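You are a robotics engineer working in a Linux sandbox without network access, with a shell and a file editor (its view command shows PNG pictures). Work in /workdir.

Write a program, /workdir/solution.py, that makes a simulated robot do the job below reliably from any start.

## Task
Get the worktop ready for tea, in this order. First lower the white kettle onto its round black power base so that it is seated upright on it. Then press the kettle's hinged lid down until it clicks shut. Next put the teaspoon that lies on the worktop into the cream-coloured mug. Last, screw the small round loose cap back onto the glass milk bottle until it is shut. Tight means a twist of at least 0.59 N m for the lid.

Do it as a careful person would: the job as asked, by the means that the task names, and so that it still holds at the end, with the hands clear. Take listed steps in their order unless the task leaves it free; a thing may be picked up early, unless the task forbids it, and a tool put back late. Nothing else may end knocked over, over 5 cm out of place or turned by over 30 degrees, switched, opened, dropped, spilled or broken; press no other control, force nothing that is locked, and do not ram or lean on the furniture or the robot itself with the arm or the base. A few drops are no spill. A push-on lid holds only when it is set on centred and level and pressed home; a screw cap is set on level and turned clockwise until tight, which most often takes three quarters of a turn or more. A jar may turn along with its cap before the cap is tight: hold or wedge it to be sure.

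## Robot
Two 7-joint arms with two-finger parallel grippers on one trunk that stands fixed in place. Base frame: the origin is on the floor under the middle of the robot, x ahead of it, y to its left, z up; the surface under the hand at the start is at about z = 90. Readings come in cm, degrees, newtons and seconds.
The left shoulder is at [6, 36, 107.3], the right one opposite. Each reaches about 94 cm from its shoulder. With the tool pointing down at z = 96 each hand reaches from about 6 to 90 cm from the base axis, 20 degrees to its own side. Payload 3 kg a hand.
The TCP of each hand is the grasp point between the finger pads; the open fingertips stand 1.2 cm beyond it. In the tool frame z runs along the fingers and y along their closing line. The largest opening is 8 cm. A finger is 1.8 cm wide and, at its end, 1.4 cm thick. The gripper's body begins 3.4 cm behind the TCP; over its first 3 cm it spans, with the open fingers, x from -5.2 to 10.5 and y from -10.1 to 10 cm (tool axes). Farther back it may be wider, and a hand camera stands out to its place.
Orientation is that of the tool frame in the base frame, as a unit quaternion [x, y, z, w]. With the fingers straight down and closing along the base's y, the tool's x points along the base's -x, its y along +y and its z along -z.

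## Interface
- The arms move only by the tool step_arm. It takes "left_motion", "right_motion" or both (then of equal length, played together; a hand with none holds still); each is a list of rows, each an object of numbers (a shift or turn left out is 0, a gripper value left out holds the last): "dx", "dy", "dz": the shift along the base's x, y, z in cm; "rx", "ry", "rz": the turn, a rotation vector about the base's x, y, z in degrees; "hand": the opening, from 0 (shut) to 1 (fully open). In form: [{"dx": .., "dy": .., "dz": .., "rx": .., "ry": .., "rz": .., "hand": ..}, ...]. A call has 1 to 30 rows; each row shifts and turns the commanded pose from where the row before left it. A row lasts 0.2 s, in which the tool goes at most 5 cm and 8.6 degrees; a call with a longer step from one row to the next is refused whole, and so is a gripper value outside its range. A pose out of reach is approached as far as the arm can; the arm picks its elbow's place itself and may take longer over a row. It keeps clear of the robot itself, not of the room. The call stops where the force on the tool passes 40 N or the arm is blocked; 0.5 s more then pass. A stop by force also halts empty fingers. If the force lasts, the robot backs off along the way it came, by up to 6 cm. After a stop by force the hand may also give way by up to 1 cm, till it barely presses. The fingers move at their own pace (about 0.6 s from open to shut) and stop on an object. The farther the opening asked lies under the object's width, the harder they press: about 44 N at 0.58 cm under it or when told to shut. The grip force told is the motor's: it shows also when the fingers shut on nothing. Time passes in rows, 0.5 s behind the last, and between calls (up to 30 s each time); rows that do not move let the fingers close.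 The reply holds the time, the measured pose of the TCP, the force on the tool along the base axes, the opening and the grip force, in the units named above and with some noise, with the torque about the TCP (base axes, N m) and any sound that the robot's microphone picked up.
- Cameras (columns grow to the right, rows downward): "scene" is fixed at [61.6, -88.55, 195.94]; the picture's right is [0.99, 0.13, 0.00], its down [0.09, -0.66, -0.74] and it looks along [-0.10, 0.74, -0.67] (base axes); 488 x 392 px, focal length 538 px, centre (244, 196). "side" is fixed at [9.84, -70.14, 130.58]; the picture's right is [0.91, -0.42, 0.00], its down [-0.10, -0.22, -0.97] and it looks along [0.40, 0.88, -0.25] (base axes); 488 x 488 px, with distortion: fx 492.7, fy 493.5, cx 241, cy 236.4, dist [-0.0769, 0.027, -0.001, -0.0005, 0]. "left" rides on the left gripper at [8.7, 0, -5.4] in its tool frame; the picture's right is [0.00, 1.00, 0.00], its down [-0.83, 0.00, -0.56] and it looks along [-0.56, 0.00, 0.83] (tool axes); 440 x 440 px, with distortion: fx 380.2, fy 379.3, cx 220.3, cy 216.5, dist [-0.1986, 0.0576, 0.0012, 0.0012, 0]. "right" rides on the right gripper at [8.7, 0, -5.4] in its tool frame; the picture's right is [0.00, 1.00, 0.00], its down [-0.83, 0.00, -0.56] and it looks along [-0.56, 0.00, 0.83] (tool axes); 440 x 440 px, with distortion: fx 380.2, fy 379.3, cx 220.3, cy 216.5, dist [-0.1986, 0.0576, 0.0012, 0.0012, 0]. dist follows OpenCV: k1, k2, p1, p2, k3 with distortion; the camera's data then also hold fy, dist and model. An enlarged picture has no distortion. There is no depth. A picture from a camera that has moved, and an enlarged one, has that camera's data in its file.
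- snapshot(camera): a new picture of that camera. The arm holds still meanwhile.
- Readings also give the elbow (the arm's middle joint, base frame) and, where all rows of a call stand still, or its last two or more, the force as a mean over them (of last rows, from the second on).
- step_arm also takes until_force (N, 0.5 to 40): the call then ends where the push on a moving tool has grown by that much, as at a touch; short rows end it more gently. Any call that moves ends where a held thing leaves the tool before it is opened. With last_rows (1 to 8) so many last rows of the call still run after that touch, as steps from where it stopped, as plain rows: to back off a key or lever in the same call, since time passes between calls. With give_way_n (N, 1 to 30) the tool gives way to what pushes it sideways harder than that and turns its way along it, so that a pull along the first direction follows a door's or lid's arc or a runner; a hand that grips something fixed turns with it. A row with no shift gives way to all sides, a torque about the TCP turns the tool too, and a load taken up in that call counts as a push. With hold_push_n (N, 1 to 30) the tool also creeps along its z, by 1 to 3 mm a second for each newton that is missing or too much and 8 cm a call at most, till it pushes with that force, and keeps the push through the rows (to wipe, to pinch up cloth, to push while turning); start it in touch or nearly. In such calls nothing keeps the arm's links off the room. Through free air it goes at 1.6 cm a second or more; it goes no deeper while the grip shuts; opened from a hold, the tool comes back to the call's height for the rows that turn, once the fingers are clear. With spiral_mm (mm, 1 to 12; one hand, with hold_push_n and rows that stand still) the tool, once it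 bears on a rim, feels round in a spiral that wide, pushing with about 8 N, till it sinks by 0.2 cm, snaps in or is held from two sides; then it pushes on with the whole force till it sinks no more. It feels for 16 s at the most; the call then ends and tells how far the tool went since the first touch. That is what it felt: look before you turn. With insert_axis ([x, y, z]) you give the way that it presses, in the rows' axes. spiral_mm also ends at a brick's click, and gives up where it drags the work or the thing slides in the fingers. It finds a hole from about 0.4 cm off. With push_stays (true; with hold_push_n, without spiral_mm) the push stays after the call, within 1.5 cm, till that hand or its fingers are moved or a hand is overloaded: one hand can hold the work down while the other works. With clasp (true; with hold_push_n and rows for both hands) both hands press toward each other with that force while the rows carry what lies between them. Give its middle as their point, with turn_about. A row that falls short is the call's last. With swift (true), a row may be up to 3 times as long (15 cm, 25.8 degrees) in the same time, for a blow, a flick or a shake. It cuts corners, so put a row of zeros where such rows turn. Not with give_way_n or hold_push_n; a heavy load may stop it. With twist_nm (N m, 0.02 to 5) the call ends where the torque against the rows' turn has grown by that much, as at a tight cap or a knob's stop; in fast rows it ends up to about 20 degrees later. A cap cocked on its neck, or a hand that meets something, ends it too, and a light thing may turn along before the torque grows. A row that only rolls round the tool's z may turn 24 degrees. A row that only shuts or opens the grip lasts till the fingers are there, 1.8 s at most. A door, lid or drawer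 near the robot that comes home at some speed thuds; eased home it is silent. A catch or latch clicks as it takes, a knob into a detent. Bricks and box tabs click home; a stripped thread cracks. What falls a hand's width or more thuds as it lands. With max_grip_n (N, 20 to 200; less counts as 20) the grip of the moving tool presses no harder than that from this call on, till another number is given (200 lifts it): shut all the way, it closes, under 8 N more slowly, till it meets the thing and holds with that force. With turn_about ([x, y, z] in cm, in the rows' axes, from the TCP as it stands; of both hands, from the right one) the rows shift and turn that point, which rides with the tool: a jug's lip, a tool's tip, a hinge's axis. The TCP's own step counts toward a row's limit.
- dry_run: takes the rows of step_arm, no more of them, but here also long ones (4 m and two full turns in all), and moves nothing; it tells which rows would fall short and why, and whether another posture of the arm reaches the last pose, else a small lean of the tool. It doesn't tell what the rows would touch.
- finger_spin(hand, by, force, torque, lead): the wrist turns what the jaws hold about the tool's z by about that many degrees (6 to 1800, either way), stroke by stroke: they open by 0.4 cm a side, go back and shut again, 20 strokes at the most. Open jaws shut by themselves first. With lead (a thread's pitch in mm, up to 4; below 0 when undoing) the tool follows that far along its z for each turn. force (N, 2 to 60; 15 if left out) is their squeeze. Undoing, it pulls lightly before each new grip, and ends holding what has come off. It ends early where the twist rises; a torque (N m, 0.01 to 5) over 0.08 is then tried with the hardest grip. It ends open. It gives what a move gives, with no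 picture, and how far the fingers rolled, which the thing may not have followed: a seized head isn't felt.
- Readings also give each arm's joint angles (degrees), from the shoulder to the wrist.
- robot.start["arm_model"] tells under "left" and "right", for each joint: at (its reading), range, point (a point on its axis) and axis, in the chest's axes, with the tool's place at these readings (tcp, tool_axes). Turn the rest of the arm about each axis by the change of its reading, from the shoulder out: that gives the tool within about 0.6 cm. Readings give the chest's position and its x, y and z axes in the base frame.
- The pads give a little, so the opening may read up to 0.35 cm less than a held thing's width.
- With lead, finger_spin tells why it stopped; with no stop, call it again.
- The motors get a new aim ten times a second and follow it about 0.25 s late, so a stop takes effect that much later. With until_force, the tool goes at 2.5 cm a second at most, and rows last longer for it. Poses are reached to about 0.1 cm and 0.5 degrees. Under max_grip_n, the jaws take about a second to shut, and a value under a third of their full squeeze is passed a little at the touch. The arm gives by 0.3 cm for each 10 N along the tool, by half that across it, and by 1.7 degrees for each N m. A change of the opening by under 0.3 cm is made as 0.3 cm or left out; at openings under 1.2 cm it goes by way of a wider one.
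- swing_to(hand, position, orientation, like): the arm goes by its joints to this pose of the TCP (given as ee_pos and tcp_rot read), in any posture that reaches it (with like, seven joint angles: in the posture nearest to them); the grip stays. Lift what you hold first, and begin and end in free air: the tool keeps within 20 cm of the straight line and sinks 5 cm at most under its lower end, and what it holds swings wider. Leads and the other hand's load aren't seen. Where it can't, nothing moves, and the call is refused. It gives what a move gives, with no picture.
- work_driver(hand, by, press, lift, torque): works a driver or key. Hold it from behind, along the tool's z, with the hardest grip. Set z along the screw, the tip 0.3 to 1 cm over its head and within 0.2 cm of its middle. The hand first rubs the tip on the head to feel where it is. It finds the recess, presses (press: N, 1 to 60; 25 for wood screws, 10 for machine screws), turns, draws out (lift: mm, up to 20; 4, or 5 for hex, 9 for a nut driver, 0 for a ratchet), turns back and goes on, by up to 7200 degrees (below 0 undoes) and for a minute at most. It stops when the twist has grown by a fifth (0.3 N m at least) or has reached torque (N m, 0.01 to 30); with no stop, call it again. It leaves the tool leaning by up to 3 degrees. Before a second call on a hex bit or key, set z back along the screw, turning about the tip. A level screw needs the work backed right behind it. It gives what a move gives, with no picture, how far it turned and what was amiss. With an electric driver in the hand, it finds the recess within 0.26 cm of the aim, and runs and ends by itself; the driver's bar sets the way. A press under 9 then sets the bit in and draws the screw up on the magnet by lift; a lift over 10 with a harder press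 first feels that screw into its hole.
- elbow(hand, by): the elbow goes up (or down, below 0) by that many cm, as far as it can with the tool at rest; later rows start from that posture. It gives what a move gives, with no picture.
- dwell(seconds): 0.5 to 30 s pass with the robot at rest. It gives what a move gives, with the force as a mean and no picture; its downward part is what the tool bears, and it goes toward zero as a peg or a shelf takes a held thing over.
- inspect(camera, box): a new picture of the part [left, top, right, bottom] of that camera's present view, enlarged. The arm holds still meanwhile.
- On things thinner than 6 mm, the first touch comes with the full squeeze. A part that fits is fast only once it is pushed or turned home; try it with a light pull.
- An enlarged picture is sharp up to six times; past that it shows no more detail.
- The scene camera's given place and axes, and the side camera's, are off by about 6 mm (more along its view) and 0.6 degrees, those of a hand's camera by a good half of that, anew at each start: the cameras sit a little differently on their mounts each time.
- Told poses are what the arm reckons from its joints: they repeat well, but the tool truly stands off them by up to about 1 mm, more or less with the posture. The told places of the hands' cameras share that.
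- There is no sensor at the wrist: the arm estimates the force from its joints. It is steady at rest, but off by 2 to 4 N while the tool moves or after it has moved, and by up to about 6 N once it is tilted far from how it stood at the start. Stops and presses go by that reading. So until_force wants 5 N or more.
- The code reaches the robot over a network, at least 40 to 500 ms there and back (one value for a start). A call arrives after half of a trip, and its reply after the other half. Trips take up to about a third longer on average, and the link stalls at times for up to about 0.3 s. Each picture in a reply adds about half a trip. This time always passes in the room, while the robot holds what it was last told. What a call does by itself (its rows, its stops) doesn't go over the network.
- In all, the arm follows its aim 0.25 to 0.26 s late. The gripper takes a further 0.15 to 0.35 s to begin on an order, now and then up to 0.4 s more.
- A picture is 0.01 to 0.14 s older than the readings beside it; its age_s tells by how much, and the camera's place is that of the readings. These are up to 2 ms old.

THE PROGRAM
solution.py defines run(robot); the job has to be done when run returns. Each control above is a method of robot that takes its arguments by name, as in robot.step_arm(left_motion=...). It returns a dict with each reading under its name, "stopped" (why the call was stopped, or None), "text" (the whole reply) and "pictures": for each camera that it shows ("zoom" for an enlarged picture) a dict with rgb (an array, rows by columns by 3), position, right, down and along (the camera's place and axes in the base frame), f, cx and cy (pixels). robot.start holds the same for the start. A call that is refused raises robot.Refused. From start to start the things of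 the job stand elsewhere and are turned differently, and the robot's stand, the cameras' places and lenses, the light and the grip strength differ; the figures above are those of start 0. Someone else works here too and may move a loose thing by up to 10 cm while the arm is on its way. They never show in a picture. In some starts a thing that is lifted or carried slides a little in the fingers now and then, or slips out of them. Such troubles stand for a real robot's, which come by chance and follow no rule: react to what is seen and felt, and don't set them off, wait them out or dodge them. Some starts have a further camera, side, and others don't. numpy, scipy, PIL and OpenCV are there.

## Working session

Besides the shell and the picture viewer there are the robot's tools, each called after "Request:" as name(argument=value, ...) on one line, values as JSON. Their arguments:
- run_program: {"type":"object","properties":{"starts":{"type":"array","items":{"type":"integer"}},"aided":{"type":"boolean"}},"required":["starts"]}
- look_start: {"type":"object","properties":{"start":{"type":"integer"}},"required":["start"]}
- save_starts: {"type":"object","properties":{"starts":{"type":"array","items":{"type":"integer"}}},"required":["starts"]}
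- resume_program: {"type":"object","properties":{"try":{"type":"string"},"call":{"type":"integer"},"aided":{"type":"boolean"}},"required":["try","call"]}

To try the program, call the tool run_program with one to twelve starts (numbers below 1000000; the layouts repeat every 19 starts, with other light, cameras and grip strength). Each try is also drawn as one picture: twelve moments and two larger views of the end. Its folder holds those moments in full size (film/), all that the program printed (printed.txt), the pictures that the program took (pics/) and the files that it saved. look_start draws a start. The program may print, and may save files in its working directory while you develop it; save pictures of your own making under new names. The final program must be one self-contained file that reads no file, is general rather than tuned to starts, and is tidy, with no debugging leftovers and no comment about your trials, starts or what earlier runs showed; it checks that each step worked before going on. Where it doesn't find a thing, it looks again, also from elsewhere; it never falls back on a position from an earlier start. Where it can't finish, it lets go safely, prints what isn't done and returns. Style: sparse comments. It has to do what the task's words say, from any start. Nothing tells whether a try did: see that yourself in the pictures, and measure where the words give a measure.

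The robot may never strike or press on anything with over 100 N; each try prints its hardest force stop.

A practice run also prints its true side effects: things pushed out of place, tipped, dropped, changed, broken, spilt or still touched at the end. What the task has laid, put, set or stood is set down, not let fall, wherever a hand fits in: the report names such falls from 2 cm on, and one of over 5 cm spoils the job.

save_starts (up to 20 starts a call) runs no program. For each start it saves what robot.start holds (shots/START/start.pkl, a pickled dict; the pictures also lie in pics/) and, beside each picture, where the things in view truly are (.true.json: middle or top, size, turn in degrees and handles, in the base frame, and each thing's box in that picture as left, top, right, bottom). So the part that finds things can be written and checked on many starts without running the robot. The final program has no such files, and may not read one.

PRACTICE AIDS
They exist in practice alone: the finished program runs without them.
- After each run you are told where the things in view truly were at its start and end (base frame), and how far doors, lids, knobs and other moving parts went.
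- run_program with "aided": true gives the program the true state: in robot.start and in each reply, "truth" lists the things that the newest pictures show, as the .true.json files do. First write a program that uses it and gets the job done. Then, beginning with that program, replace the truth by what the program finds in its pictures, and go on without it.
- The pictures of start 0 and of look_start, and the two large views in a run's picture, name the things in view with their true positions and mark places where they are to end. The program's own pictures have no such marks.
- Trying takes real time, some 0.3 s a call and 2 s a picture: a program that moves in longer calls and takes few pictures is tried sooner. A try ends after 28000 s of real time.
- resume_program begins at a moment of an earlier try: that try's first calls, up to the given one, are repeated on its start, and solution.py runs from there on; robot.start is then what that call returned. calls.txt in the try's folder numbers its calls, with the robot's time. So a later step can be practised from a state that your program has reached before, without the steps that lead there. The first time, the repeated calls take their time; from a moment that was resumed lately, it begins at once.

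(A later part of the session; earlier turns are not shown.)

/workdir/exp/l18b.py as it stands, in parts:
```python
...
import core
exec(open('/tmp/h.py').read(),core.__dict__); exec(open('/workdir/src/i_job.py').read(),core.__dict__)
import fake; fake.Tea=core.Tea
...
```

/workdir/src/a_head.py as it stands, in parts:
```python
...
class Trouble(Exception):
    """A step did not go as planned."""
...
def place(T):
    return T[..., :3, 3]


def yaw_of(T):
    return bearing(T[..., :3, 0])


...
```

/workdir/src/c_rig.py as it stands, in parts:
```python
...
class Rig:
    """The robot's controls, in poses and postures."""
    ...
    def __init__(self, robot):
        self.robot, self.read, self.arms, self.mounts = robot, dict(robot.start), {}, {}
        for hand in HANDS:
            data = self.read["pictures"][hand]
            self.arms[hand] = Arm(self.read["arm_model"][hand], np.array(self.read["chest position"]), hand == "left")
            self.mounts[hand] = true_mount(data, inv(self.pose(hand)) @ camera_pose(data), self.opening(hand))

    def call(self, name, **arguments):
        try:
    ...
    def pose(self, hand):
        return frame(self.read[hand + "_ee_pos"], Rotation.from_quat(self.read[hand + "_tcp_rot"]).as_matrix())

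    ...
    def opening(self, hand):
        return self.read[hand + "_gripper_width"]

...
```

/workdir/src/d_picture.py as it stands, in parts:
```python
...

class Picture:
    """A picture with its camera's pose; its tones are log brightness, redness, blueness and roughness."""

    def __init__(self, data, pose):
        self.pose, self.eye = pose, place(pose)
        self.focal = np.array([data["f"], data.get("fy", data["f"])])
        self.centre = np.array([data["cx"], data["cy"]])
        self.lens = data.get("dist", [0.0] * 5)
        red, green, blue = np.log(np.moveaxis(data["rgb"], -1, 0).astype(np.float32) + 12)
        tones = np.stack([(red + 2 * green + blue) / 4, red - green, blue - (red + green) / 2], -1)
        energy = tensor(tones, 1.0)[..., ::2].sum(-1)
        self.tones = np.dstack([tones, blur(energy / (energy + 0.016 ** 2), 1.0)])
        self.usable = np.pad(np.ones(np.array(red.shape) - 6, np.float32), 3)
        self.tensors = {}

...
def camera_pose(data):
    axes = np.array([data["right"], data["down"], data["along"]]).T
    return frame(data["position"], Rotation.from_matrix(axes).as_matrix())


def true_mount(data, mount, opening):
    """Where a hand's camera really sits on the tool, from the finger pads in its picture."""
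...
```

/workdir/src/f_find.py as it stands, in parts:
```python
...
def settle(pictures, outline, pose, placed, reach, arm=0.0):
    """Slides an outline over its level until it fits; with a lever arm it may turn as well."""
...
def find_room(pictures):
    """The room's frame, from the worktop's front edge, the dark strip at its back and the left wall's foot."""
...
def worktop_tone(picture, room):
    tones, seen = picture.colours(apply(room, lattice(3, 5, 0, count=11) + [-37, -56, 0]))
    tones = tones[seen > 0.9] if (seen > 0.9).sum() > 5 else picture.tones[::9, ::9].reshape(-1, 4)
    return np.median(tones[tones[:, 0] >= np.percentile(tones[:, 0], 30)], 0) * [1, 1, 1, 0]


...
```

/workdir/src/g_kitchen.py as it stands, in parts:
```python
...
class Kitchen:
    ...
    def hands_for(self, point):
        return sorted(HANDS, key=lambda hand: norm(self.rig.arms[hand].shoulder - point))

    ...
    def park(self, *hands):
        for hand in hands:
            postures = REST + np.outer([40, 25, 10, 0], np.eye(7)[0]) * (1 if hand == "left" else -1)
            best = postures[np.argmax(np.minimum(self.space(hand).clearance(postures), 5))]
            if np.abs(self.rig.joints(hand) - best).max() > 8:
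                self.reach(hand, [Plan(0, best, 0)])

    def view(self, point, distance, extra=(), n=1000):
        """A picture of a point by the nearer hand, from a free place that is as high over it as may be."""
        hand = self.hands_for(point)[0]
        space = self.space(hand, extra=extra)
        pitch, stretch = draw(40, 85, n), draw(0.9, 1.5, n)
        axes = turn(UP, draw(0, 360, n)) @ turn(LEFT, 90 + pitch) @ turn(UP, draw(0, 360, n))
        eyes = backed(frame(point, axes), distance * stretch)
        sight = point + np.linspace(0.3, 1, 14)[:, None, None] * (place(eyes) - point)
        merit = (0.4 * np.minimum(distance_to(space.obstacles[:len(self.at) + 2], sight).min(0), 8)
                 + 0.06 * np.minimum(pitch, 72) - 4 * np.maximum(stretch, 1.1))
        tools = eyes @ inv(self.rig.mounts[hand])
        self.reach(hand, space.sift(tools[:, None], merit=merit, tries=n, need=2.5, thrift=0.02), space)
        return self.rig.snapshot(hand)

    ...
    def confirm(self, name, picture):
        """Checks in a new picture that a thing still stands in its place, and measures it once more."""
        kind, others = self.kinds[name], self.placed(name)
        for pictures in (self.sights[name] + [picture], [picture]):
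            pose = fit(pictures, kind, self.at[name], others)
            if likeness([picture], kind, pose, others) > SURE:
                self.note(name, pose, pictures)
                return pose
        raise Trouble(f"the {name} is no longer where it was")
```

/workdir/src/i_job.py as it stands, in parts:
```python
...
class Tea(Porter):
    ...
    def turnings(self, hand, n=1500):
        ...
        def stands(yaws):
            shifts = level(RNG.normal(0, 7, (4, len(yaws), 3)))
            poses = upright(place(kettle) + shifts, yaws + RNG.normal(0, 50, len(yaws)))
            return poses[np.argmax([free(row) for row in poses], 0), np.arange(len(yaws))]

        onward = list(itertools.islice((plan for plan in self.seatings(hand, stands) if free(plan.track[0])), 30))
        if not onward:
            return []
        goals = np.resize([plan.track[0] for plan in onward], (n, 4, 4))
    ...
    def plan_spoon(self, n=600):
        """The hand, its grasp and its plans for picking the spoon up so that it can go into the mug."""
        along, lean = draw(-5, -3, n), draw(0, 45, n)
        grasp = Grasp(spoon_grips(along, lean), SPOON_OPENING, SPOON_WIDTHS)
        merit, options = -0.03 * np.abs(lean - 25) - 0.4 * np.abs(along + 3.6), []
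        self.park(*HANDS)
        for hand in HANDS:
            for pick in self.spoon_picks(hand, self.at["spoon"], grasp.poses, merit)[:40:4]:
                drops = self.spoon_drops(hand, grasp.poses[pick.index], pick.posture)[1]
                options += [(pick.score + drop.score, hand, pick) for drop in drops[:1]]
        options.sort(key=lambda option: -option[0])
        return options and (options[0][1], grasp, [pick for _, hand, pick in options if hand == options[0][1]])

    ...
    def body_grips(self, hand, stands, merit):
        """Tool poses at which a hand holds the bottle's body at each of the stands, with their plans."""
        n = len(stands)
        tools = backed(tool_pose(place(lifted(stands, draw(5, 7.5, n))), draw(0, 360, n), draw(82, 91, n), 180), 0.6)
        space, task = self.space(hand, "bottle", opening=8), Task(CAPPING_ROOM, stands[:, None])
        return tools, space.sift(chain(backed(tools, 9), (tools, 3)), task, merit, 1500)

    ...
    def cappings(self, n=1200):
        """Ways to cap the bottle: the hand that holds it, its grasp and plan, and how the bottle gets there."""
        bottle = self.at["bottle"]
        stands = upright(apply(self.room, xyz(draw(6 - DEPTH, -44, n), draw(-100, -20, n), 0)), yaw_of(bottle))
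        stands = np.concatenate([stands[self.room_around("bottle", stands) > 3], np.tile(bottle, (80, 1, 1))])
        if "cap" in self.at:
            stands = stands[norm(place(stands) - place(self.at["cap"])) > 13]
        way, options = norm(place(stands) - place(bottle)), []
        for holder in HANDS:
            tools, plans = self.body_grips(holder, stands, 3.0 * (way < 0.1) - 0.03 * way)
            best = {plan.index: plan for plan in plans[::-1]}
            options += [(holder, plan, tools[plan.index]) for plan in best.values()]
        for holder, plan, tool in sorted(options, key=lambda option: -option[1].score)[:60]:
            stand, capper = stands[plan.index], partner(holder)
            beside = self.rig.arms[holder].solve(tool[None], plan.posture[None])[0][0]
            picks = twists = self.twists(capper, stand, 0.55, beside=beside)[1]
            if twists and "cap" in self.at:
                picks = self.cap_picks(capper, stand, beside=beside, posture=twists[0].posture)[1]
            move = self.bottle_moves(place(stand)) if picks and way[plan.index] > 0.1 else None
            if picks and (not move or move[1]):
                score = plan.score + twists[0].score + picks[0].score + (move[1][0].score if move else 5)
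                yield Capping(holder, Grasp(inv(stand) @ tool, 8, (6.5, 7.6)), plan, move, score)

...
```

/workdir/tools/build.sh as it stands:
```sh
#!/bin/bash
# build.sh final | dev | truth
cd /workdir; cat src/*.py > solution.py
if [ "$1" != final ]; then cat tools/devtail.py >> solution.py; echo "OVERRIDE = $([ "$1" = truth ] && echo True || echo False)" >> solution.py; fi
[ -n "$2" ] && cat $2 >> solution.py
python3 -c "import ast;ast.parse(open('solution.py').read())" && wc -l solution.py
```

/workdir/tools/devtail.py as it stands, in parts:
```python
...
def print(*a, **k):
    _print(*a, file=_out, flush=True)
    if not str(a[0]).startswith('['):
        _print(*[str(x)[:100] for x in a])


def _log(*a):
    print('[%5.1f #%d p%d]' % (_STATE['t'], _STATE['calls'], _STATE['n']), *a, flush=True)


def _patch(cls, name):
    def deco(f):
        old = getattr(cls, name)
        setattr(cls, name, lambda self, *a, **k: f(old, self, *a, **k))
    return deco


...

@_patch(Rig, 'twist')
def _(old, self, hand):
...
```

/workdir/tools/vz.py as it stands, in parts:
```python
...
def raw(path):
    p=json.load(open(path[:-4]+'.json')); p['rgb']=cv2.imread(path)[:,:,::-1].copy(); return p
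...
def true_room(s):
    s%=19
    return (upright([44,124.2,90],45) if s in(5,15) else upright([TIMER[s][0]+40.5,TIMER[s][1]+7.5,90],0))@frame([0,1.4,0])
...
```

View /workdir/viz/a.png

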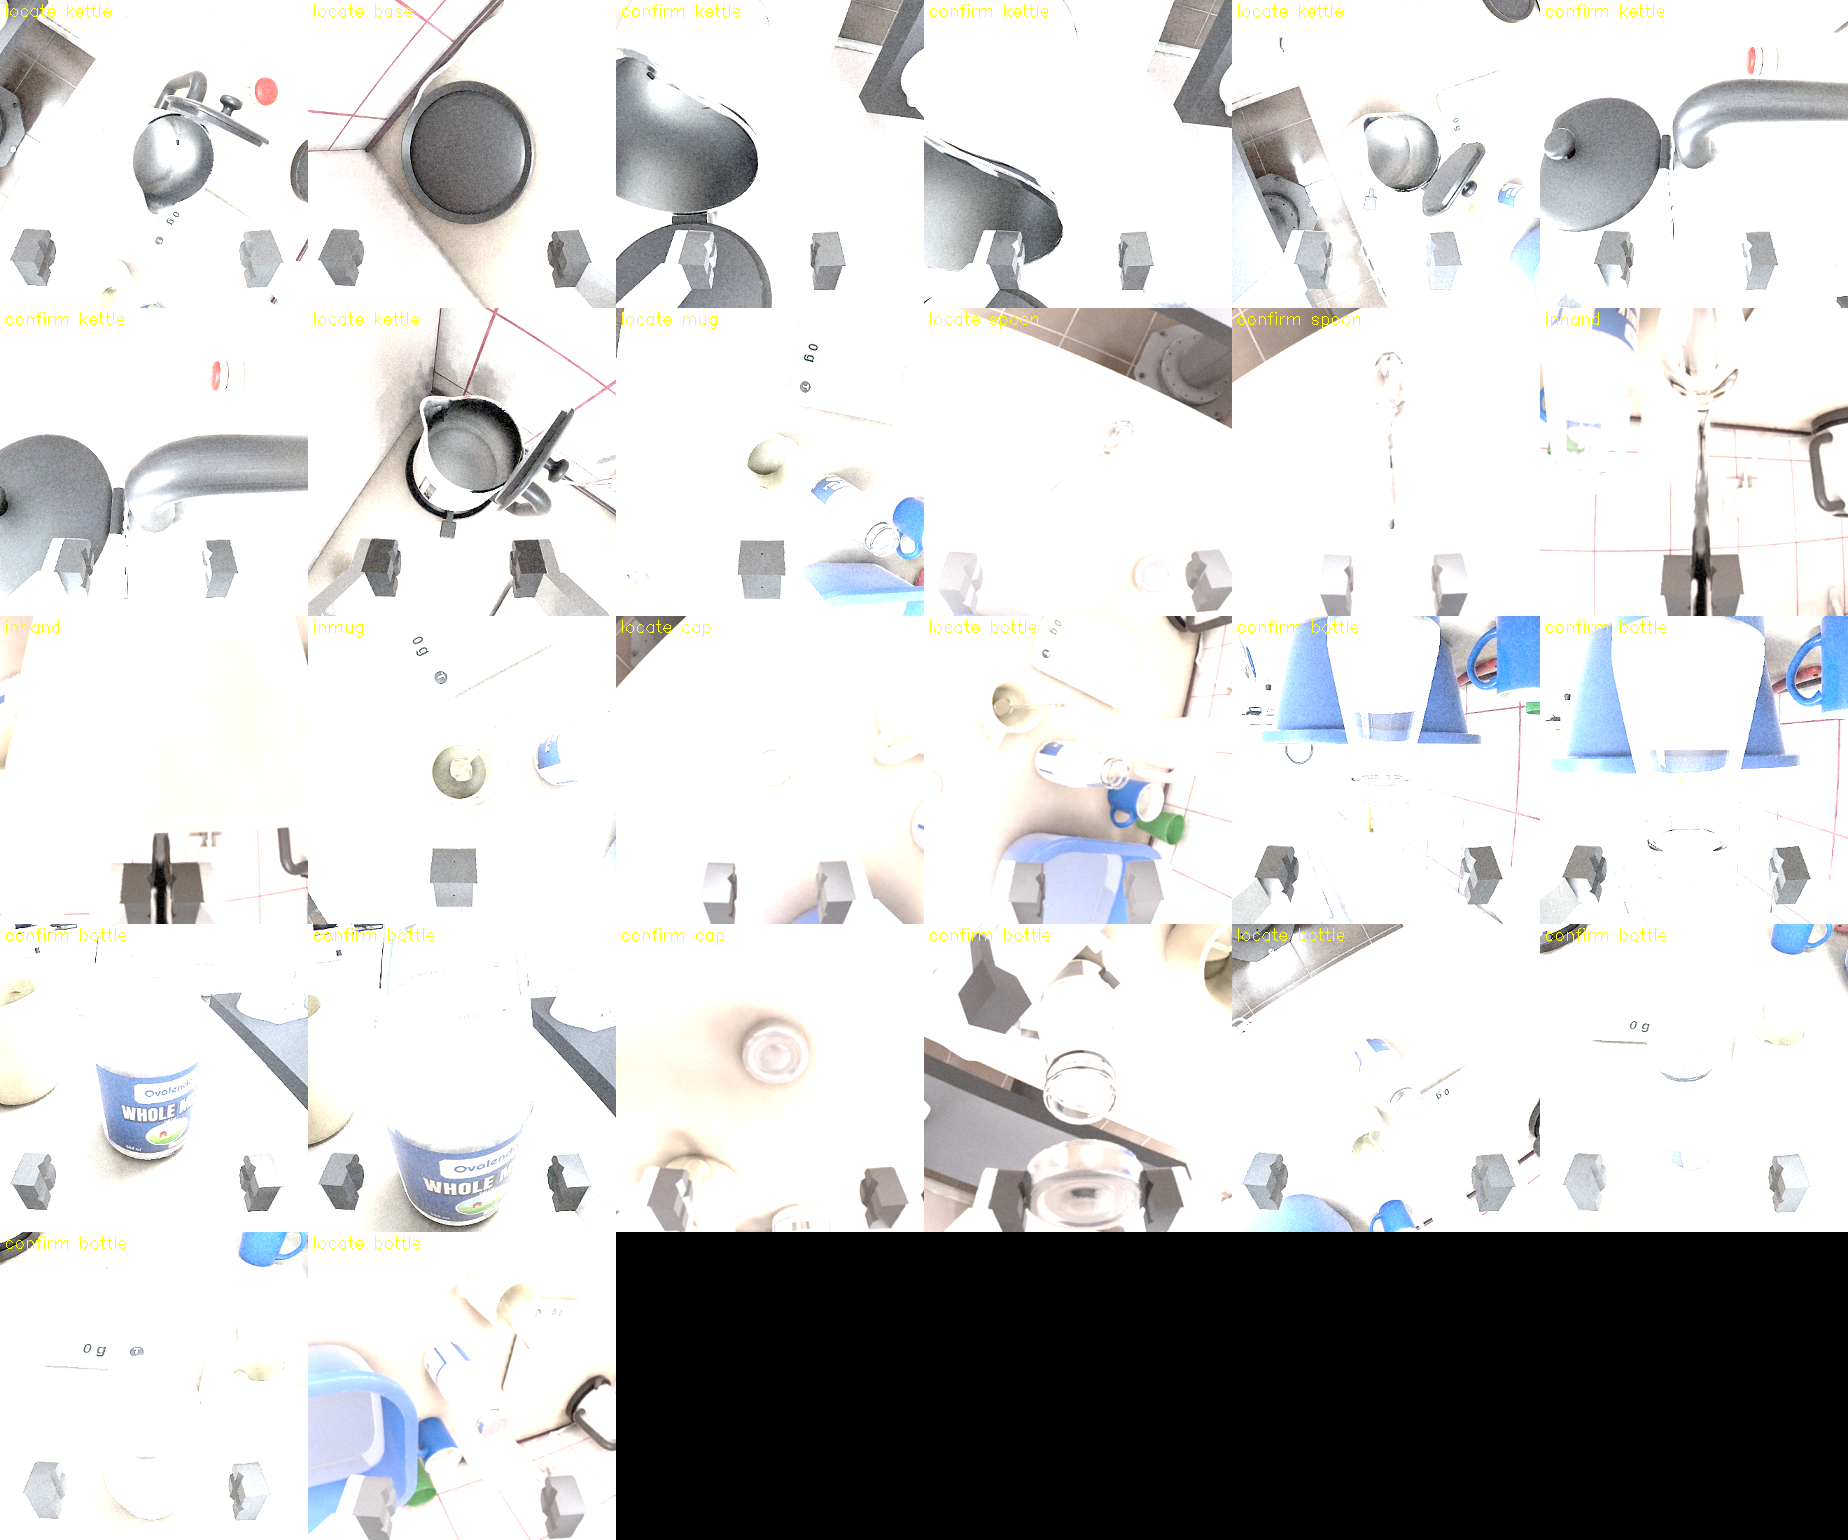

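```bash
cd /workdir && python3 - <<'E'
def sub(p,old,new):
    s=open(p).read(); assert s.count(old)==1,(p,old,s.count(old)); open(p,'w').write(s.replace(old,new))
sub('src/c_rig.py','''            self.mounts[hand] = true_mount(data, inv(self.pose(hand)) @ camera_pose(data), self.opening(hand))
''','''            self.mounts[hand] = true_mount(data, inv(self.pose(hand)) @ camera_pose(data), self.opening(hand))
        self.dazzled = {hand for hand in HANDS if is_washed_out(self.read["pictures"][hand])}
''')
sub('src/d_picture.py','''class Picture:
''','''def is_washed_out(data):
    """Whether a picture is so bright that little but the dark things shows in it."""
    return np.median(data["rgb"]) > 230


class Picture:
''')
sub('src/d_picture.py','''        self.pose, self.eye = pose, place(pose)
''','''        self.pose, self.eye, self.washed_out = pose, place(pose), is_washed_out(data)
''')
sub('src/f_find.py','''    return np.median(tones[tones[:, 0] >= np.percentile(tones[:, 0], 30)], 0) * [1, 1, 1, 0]
''','''    tone = np.median(tones[tones[:, 0] >= np.percentile(tones[:, 0], 30)], 0)
    return tone * [1, 1, 1, 0] + [0.4 * picture.washed_out, 0, 0, 0]
''')
sub('src/g_kitchen.py','''    def view(self, point, distance, extra=(), n=1000):
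        """A picture of a point by the nearer hand, from a free place that is as high over it as may be."""
        hand = self.hands_for(point)[0]
        space''','''    def view(self, point, distance, extra=()):
        """A picture of a point by the nearer hand, or by the other one if the nearer's camera is dazzled."""
        near, far = self.hands_for(point)
        if near in self.rig.dazzled:
            with suppress(Trouble):
                self.park(near)
                return self.view_by(far, point, distance, extra)
            self.park(far)
        return self.view_by(near, point, distance, extra)

    def view_by(self, hand, point, distance, extra, n=1000):
        """A picture of a point from a free place that is as high over it as may be."""
        space''')
sub('src/g_kitchen.py','''                return pose
        raise Trouble(f"the {name} is no longer where it was")
''','''                return pose
        if picture.washed_out and name != "kettle":
            return self.at[name]
        raise Trouble(f"the {name} is no longer where it was")
''')
sub('src/i_job.py','''                options += [(pick.score + drop.score, hand, pick) for drop in drops[:1]]
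''','''                options += [(pick.score + drop.score - 9 * (hand in self.rig.dazzled), hand, pick) for drop in drops[:1]]
''')
sub('src/i_job.py','''            tools, plans = self.body_grips(holder, stands, 3.0 * (way < 0.1) - 0.03 * way)
''','''            merit = 3.0 * (way < 0.1) - 0.03 * way + 12 * (holder in self.rig.dazzled)
            tools, plans = self.body_grips(holder, stands, merit)
''')
E
awk 'length>120' src/*.py
cat > extra/wash.py <<'E'

import os as _os, re as _re
_m = _re.search(r'start(\d+)', _os.getcwd())
_run2 = run


def run(robot):
    s = int(_m.group(1)) if _m else None
    key = (s // 1000) if s is not None else 3 + int(abs(robot.start['left_ee_pos'][0]) * 100) % 3
    hand = {4: 'left', 5: 'right'}.get(key)
    _log('cwd', _os.getcwd(), 'washed', hand)
    if hand:
        g = 2.75 * 135 / np.clip(np.median(robot.start['pictures'][hand]['rgb']), 100, 170)

        def wash(r):
            d = r.get('pictures', {}).get(hand)
            if d is not None:
                d['rgb'] = (d['rgb'] * g).clip(0, 255).astype(np.uint8)
            return r
        wash(robot.start)
        old = Rig.call
        Rig.call = lambda self, name, **k: wash(old(self, name, **k)) if name == 'snapshot' else old(self, name, **k)
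    _run2(robot)
E
python3 - <<'E'
import sys; sys.path.insert(0,'/workdir/tools')
from vz import *
d='runs/057_start2051/pics/'
P=[Picture(raw(d+f),camera_pose(raw(d+f))) for f in ('002_left.png','004_right.png','008_left.png')]
r=find_room(P); print(place(r),yaw_of(r)); r=settle(P,ROOM_EDGES,r,[],2.4,60); print(place(r),yaw_of(r),place(true_room(18)))
E
grep -h "room" runs/056_start2032/log.txt | head -3
```

```text
                options += [(pick.score + drop.score - 9 * (hand in self.rig.dazzled), hand, pick) for drop in drops[:1]]
[109.73  62.52  90.  ] 1.0
[110.11  62.23  90.  ] -0.1459155902616466 [109.5  61.9  90. ]
[  7.9 #7 p3] room [108.37  62.63  90.  ] 1.2121830316951177
[ 45.9 #24 p8] surveyed; room [109.38  61.2   90.  ] 0.16176040728860855 None
[216.1 #120 p32] surveyed; room [109.22  61.45  90.  ] -0.0769720073492345 None
```

```bash
cd /workdir && python3 - <<'E'
def sub(p,old,new):
    s=open(p).read(); assert s.count(old)==1,(p,old,s.count(old)); open(p,'w').write(s.replace(old,new))
sub('src/i_job.py','''                options += [(pick.score + drop.score - 9 * (hand in self.rig.dazzled), hand, pick) for drop in drops[:1]]
        options.sort(key=lambda option: -option[0])
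''','''                options += [(pick.score + drop.score, hand, pick) for drop in drops[:1]]
        options.sort(key=lambda option: (option[1] in self.rig.dazzled, -option[0]))
''')
sub('src/g_kitchen.py','''        """Checks in a new picture that a thing still stands in its place, and measures it once more."""
''','''        """Checks in a new picture that a thing still stands in its place, and measures it once more.

        That a light thing does not show in a washed-out picture tells nothing."""
''')
s=open('tools/devtail.py').read()
s=s.replace('''@_patch(Rig, 'twist')''','''@_patch(Tea, 'seat_cap')
def _(old, self, hand, tool):
    try:
        return old(self, hand, tool)
    finally:
        _log('seat_cap', place(self.rig.pose(hand)) - place(tool), self.rig.opening(hand))


@_patch(Rig, 'twist')''')
open('tools/devtail.py','w').write(s)
E
awk 'length>120' src/*.py; tools/build.sh dev extra/wash.py; python3 -c "print([s%19 for s in (2051,4009,4013,4014,5000,5007,2048,3003)])"
```

```text
2345 solution.py
[18, 0, 4, 5, 3, 10, 15, 1]
```

Request:
run_program(starts=[2051,2048,3003,4009,4013,4014,5000,5007], aided=false)

```text
start 2051: the program ran to its end; ended at 584 s after 398 calls; force stops 0; side effects: none; picture: runs/062_start2051/film.png
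truly, at the start (base frame, cm): kettle middle [49.7, 35.3, 99.8], turned -90.0 degrees; kettle base top [95.4, 52.1, 91.7], turned 37.0 degrees; kettle lid middle [49.8, 33.2, 115.6], turned to 81.8 degrees (shut 0.0, open 82.0); teaspoon middle [72.3, 2.1, 90.7], turned 45.0 degrees; mug middle [64.9, 36.1, 94.7], turned 97.0 degrees; glass milk bottle middle [45.1, 8.0, 99.4], turned 86.0 degrees
truly, at the end (base frame, cm): kettle middle [100.0, 49.4, 101.8], turned -103.0 degrees; kettle lid middle [98.4, 46.7, 117.5], turned to 81.8 degrees (shut 0.0, open 82.0); teaspoon middle [72.3, 2.1, 90.7], turned 45.0 degrees; mug middle [64.9, 36.1, 94.7], turned 97.0 degrees; glass milk bottle middle [45.1, 8.0, 99.4], turned 86.0 degrees
truly, parts that move: kettle lid turns from 0 (shut) to 82 (open) degrees: 81.8 at the start, 81.7 to 82 on the way, 81.8 at the end; left crockery cupboard door turns from 0 (shut) to 108 (open) degrees: 0 at the start, 0 to 0 on the way, 0 at the end; kettle switch turns from 0 (shut) to 14 (open) degrees: 0 at the start, 0 to 0 on the way, -0 at the end; kitchen scale tare button slides from 0 (shut) to 2 (open) mm: -0 at the start, -0 to -0 on the way, -0 at the end; dial turns from 0 (shut) to 355 (open) degrees: 0 at the start, 0 to 0 on the way, 0 at the end
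seat_kettle: the base's recess is not to be felt
seat_kettle: the base's recess is not to be felt
shut_lid: there is no free way for the left arm
shut_lid: there is no free way for the left arm
shut_lid: there is no free way for the left arm
shut_lid: there is no free way for the left arm
shut_lid: there is no free way for the left arm
shut_lid: there is no free way for the left arm
shut_lid: there is no free way for the left arm
shut_lid: there is no free way for the left arm
shut_lid: there is no free way for the left arm
shut_lid: there is no free way for the left arm
Not done: shut the kettle's lid; put the teaspoon into the mug; screw the cap onto the bottle

start 2048: the program ran to its end; ended at 773 s after 417 calls; force stops 0; side effects: none; picture: runs/062_start2048/film.png
truly, at the start (base frame, cm): kettle middle [13.9, 70.7, 99.8], turned 20.0 degrees; kettle base top [47.0, 103.3, 91.7], turned -161.0 degrees; kettle lid middle [15.9, 71.5, 115.6], turned to 81.8 degrees (shut 0.0, open 82.0); teaspoon middle [45.0, 33.6, 90.7], turned -143.0 degrees; mug middle [38.4, 48.0, 94.7], turned -147.0 degrees; glass milk bottle middle [63.1, 50.4, 99.4], turned -143.0 degrees
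truly, at the end (base frame, cm): kettle middle [49.4, 101.3, 101.4], turned -41.0 degrees; kettle base top [47.0, 103.3, 91.7], turned -161.0 degrees; kettle lid middle [47.3, 103.2, 111.5], turned to -0.0 degrees (shut 0.0, open 82.0); teaspoon middle [40.3, 47.8, 96.6], turned 98.0 degrees; mug middle [38.4, 48.0, 94.7], turned -147.0 degrees; glass milk bottle middle [62.9, 50.9, 99.4], turned -143.0 degrees
truly, parts that move: kettle lid turns from 0 (shut) to 82 (open) degrees: 81.8 at the start, -0 to 81.8 on the way, -0 at the end; kettle switch turns from 0 (shut) to 14 (open) degrees: 0 at the start, 0 to 0 on the way, 0 at the end; dial turns from 0 (shut) to 355 (open) degrees: 0 at the start, 0 to 0 on the way, 0 at the end; kitchen scale tare button slides from 0 (shut) to 2 (open) mm: -0 at the start, -0 to -0 on the way, -0 at the end; left crockery cupboard door turns from 0 (shut) to 108 (open) degrees: 0 at the start, 0 to 0 on the way, 0 at the end; top drawer slides from 0 (shut) to 475 (open) mm: 0 at the start, 0 to 0 on the way, 0 at the end; second drawer slides from 0 (shut) to 475 (open) mm: 0 at the start, 0 to 0 on the way, 0 at the end; dishwasher power button slides from 0 (shut) to 2 (open) mm: -0 at the start, -0 to -0 on the way, -0 at the end
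put_spoon: the left hand does not hold the spoon
put_spoon: the spoon does not come free
put_spoon: the spoon does not come free
All done.

start 3003: the program ran to its end; ended at 747 s after 426 calls; force stops 0; side effects: none; picture: runs/062_start3003/film.png
truly, at the start (base frame, cm): kettle middle [52.7, 31.8, 99.8], turned 100.0 degrees; kettle base top [97.9, 49.1, 91.7], turned -25.0 degrees; kettle lid middle [52.3, 33.9, 115.6], turned to 81.8 degrees (shut 0.0, open 82.0); teaspoon middle [47.6, -24.5, 90.7], turned 154.0 degrees; mug middle [62.2, 1.0, 94.7], turned -101.0 degrees; glass milk bottle middle [75.0, -2.8, 99.4], turned -171.0 degrees
truly, at the end (base frame, cm): kettle middle [97.4, 45.8, 101.4], turned -97.0 degrees; kettle base top [97.9, 49.1, 91.7], turned -25.0 degrees; kettle lid middle [97.8, 48.6, 111.5], turned to -0.0 degrees (shut 0.0, open 82.0); teaspoon middle [64.1, 3.9, 97.0], turned -146.0 degrees; mug middle [62.2, 1.0, 94.7], turned -101.0 degrees; glass milk bottle middle [74.5, -4.2, 99.4], turned -168.0 degrees
truly, parts that move: kettle lid turns from 0 (shut) to 82 (open) degrees: 81.8 at the start, -0 to 82 on the way, -0 at the end; crockery cupboard light button slides from 0 (shut) to 2 (open) mm: -0 at the start, -0 to -0 on the way, -0 at the end; kitchen scale tare button slides from 0 (shut) to 2 (open) mm: -0 at the start, -0 to -0 on the way, -0 at the end; kettle switch turns from 0 (shut) to 14 (open) degrees: 0 at the start, 0 to 0 on the way, 0 at the end; dial turns from 0 (shut) to 355 (open) degrees: 0 at the start, 0 to 0 on the way, 0 at the end; top drawer slides from 0 (shut) to 475 (open) mm: 0 at the start, 0 to 0 on the way, 0 at the end; second drawer slides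 from 0 (shut) to 475 (open) mm: 0 at the start, 0 to 0 on the way, 0 at the end; left crockery cupboard door turns from 0 (shut) to 108 (open) degrees: 0 at the start, 0 to 0 on the way, 0 at the end
return_bottle: the bottle slid in the fingers
return_bottle: the bottle slid in the fingers
All done.

start 4009: the program ran to its end; ended at 776 s after 332 calls; force stops 0; side effects: none; picture: runs/062_start4009/film.png
truly, at the start (base frame, cm): kettle middle [48.3, 34.6, 99.8], turned 114.0 degrees; kettle base top [85.2, 36.8, 91.7], turned 149.0 degrees; kettle lid middle [47.4, 36.5, 115.6], turned to 81.8 degrees (shut 0.0, open 82.0); teaspoon middle [44.7, -17.2, 90.7], turned -94.0 degrees; mug middle [41.9, 8.4, 94.7], turned -83.0 degrees; glass milk bottle middle [71.6, 1.5, 99.4], turned 88.0 degrees; kettle switch middle [56.2, 40.6, 92.2], turned to 0.0 degrees (shut 0.0, open 14.0)
truly, at the end (base frame, cm): kettle middle [48.3, 34.6, 99.8], turned 114.0 degrees; kettle base top [85.2, 36.8, 91.7], turned 149.0 degrees; kettle lid middle [47.4, 36.5, 115.6], turned to 81.8 degrees (shut 0.0, open 82.0); teaspoon middle [44.7, -17.2, 90.7], turned -94.0 degrees; mug middle [41.9, 8.4, 94.7], turned -83.0 degrees; glass milk bottle middle [71.6, 1.5, 99.4], turned 88.0 degrees
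truly, parts that move: kettle lid turns from 0 (shut) to 82 (open) degrees: 81.8 at the start, 81.8 to 81.8 on the way, 81.8 at the end; kettle switch turns from 0 (shut) to 14 (open) degrees: 0 at the start, 0 to 0 on the way, 0 at the end; kitchen scale tare button slides from 0 (shut) to 2 (open) mm: -0 at the start, -0 to -0 on the way, -0 at the end; left crockery cupboard door turns from 0 (shut) to 108 (open) degrees: 0 at the start, 0 to 0 on the way, 0 at the end; top drawer slides from 0 (shut) to 475 (open) mm: 0 at the start, 0 to 0 on the way, 0 at the end; dial turns from 0 (shut) to 355 (open) degrees: 0 at the start, 0 to 0 on the way, 0 at the end; right crockery cupboard door turns from 0 (shut) to 108 (open) degrees: 0 at the start, 0 to 0 on the way, 0 at the end
seat_kettle: there is no way to carry the kettle
seat_kettle: there is no way to carry the kettle
seat_kettle: the kettle's base is out of reach
seat_kettle: there is no way to carry the kettle
seat_kettle: there is no way to carry the kettle
seat_kettle: there is no way to carry the kettle
seat_kettle: there is no way to carry the kettle
seat_kettle: there is no way to carry the kettle
seat_kettle: there is no way to carry the kettle
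seat_kettle: there is no way to carry the kettle
Not done: seat the kettle on its base; shut the kettle's lid; put the teaspoon into the mug; screw t

start 4013: the program ran to its end; ended at 1247 s after 687 calls; force stops 1, the hardest at 40 N; side effects: none; picture: runs/062_start4013/film.png
truly, at the start (base frame, cm): kettle middle [43.1, 32.4, 99.8], turned 38.0 degrees; kettle base top [89.4, 36.2, 91.7], turned -23.0 degrees; kettle lid middle [44.7, 33.8, 115.6], turned to 81.8 degrees (shut 0.0, open 82.0); teaspoon middle [39.8, -8.1, 90.7], turned -150.0 degrees; mug middle [48.3, 7.7, 94.7], turned 50.0 degrees; glass milk bottle middle [61.2, -4.5, 99.4], turned -58.0 degrees; dial middle [64.0, 48.0, 94.8], turned to 0.0 degrees (shut 0.0, open 355.0); kettle switch middle [50.9, 26.4, 92.2], turned to 0.0 degrees (shut 0.0, open 14.0); kitchen timer middle [64.0, 48.0, 91.7], turned -75.0 degrees; lid middle [50.0, -17.0, 90.6], turned -90.0 degrees
truly, at the end (base frame, cm): kettle middle [86.8, 37.8, 101.4], turned 156.0 degrees; kettle base top [89.4, 36.2, 91.7], turned -23.0 degrees; kettle lid middle [89.4, 36.6, 111.5], turned to -0.0 degrees (shut 0.0, open 82.0); teaspoon middle [47.8, 9.1, 96.9], turned -105.0 degrees; mug middle [48.4, 8.7, 94.7], turned 50.0 degrees; glass milk bottle middle [61.1, -4.6, 99.4], turned -59.0 degrees
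truly, parts that move: kettle lid turns from 0 (shut) to 82 (open) degrees: 81.8 at the start, -0 to 81.9 on the way, -0 at the end; dial turns from 0 (shut) to 355 (open) degrees: 0 at the start, 0 to 0 on the way, 0 at the end; kettle switch turns from 0 (shut) to 14 (open) degrees: 0 at the start, 0 to 0 on the way, 0 at the end; kitchen scale tare button slides from 0 (shut) to 2 (open) mm: -0 at the start, -0 to -0 on the way, -0 at the end; left crockery cupboard door turns from 0 (shut) to 108 (open) degrees: 0 at the start, 0 to 0 on the way, 0 at the end; right crockery cupboard door turns from 0 (shut) to 108 (open) degrees: 0 at the start, 0 to 0 on the way, 0 at the end; second drawer slides from 0 (shut) to 475 (open) mm: 0 at the start, 0 to 0 on the way, 0 at the end; third drawer slides from 0 (shut) to 475 (open) mm: 0 at the start, 0 to 0 on the way, 0 at the end
seat_kettle: the kettle slid in the fingers
seat_kettle: there is no way to carry the kettle
seat_kettle: the kettle slid in the fingers
seat_kettle: the left hand did not get where it should: stopped in row 6 (left hand): the force on t
cap_bottle: the bottle slid in the fingers
All done.

start 4014: the program ran to its end; ended at 988 s after 524 calls; force stops 0; side effects: none; picture: runs/062_start4014/film.png
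truly, at the start (base frame, cm): kettle middle [13.4, 77.2, 99.8], turned 130.0 degrees; kettle base top [57.1, 98.2, 91.7], turned 28.0 degrees; kettle lid middle [12.0, 78.9, 115.6], turned to 81.8 degrees (shut 0.0, open 82.0); teaspoon middle [56.7, 21.1, 90.7], turned 107.0 degrees; mug middle [41.2, 43.1, 94.7], turned 157.0 degrees; glass milk bottle middle [60.6, 58.9, 99.4], turned 63.0 degrees
truly, at the end (base frame, cm): kettle middle [53.5, 97.5, 101.4], turned -165.0 degrees; kettle base top [57.1, 98.2, 91.7], turned 28.0 degrees; kettle lid middle [56.2, 98.1, 111.5], turned to -0.0 degrees (shut 0.0, open 82.0); teaspoon middle [44.7, 43.5, 97.0], turned -151.0 degrees; mug middle [41.2, 43.1, 94.7], turned 157.0 degrees; glass milk bottle middle [60.5, 59.2, 99.4], turned 64.0 degrees
truly, parts that move: kettle lid turns from 0 (shut) to 82 (open) degrees: 81.8 at the start, -0 to 82 on the way, -0 at the end; dial turns from 0 (shut) to 355 (open) degrees: 0 at the start, 0 to 0 on the way, 0 at the end; kettle switch turns from 0 (shut) to 14 (open) degrees: 0 at the start, 0 to 0 on the way, 0 at the end; kitchen scale tare button slides from 0 (shut) to 2 (open) mm: -0 at the start, -0 to -0 on the way, -0 at the end; top drawer slides from 0 (shut) to 475 (open) mm: 0 at the start, 0 to 0 on the way, 0 at the end; left crockery cupboard door turns from 0 (shut) to 108 (open) degrees: 0 at the start, 0 to 0 on the way, 0 at the end; second drawer slides from 0 (shut) to 475 (open) mm: 0 at the start, 0 to 0 on the way, 0 at the end; third drawer slides from 0 (shut) to 475 (open) mm: 0 at the start, 0 to 0 on the way, 0 at the end
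seat_kettle: there is no way to carry the kettle
cap_bottle: the right arm left its way: None
All done.

start 5000: the program ran to its end; ended at 667 s after 356 calls; force stops 0; side effects: none; picture: runs/062_start5000/film.png
truly, at the start (base frame, cm): kettle middle [51.8, 33.4, 99.8], turned 83.0 degrees; kettle base top [90.4, 42.6, 91.7], turned 175.0 degrees; kettle lid middle [52.0, 35.6, 115.6], turned to 81.8 degrees (shut 0.0, open 82.0); teaspoon middle [42.0, 3.8, 90.7], turned -53.0 degrees; mug middle [56.0, 10.2, 94.7], turned -90.0 degrees; glass milk bottle middle [73.2, -1.2, 99.4], turned -54.0 degrees
truly, at the end (base frame, cm): kettle middle [91.1, 39.9, 101.4], turned -73.0 degrees; kettle base top [90.4, 42.6, 91.7], turned 175.0 degrees; kettle lid middle [90.4, 42.6, 111.5], turned to -0.0 degrees (shut 0.0, open 82.0); teaspoon middle [55.8, 10.1, 97.0], turned 83.0 degrees; mug middle [56.0, 10.2, 94.7], turned -90.0 degrees; glass milk bottle middle [74.9, -2.9, 99.4], turned -56.0 degrees
truly, parts that move: kettle lid turns from 0 (shut) to 82 (open) degrees: 81.8 at the start, -0 to 82 on the way, -0 at the end; kettle switch turns from 0 (shut) to 14 (open) degrees: 0 at the start, 0 to 0 on the way, 0 at the end; dial turns from 0 (shut) to 355 (open) degrees: 0 at the start, 0 to 0 on the way, 0 at the end; kitchen scale tare button slides from 0 (shut) to 2 (open) mm: -0 at the start, -0 to -0 on the way, -0 at the end; left crockery cupboard door turns from 0 (shut) to 108 (open) degrees: 0 at the start, 0 to 0 on the way, 0 at the end; top drawer slides from 0 (shut) to 475 (open) mm: 0 at the start, 0 to 0 on the way, 0 at the end; second drawer slides from 0 (shut) to 475 (open) mm: 0 at the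 start, 0 to 0 on the way, 0 at the end
seat_kettle: the kettle is no longer where it was
All done.

start 5007: the program ran to its end; ended at 713 s after 350 calls; force stops 0; side effects: none; picture: runs/062_start5007/film.png
truly, at the start (base frame, cm): kettle middle [48.3, 42.0, 99.8], turned -165.0 degrees; kettle base top [98.4, 29.0, 92.1], turned -109.0 degrees; kettle lid middle [46.2, 41.3, 115.6], turned to 81.8 degrees (shut 0.0, open 82.0); teaspoon middle [41.2, -16.8, 90.7], turned 80.0 degrees; mug middle [54.9, 6.9, 94.7], turned -16.0 degrees; glass milk bottle middle [53.4, -7.8, 99.4], turned -179.0 degrees; crockery cupboard light button middle [83.4, -3.0, 140.6], slid to -0.0 (shut 0.0, open 0.2); dial middle [69.0, 48.0, 94.8], turned to 0.0 degrees (shut 0.0, open 355.0)
truly, at the end (base frame, cm): kettle middle [95.4, 29.0, 101.6], turned 176.0 degrees; kettle base top [98.5, 28.9, 92.0], turned -109.0 degrees; kettle lid middle [97.7, 28.8, 111.8], turned to -0.0 degrees (shut 0.0, open 82.0); teaspoon middle [51.8, 6.0, 97.0], turned 41.0 degrees; mug middle [54.9, 6.9, 94.7], turned -16.0 degrees; glass milk bottle middle [53.2, -7.0, 99.4], turned -178.0 degrees
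truly, parts that move: kettle lid turns from 0 (shut) to 82 (open) degrees: 81.8 at the start, -0 to 82 on the way, -0 at the end; crockery cupboard light button slides from 0 (shut) to 2 (open) mm: -0 at the start, -0 to -0 on the way, -0 at the end; dial turns from 0 (shut) to 355 (open) degrees: 0 at the start, 0 to 0 on the way, 0 at the end; kitchen scale tare button slides from 0 (shut) to 2 (open) mm: -0 at the start, -0 to -0 on the way, -0 at the end; left crockery cupboard door turns from 0 (shut) to 108 (open) degrees: 0 at the start, 0 to 0 on the way, 0 at the end; kettle switch turns from 0 (shut) to 14 (open) degrees: 0 at the start, 0 to 0 on the way, 0 at the end; top drawer slides from 0 (shut) to 475 (open) mm: 0 at the start, 0 to 0 on the way, 0 at the end; second drawer slides from 0 (shut) to 475 (open) mm: 0 at the start, 0 to 0 on the way, 0 at the end
seat_kettle: the kettle is no longer where it was
All done.
```

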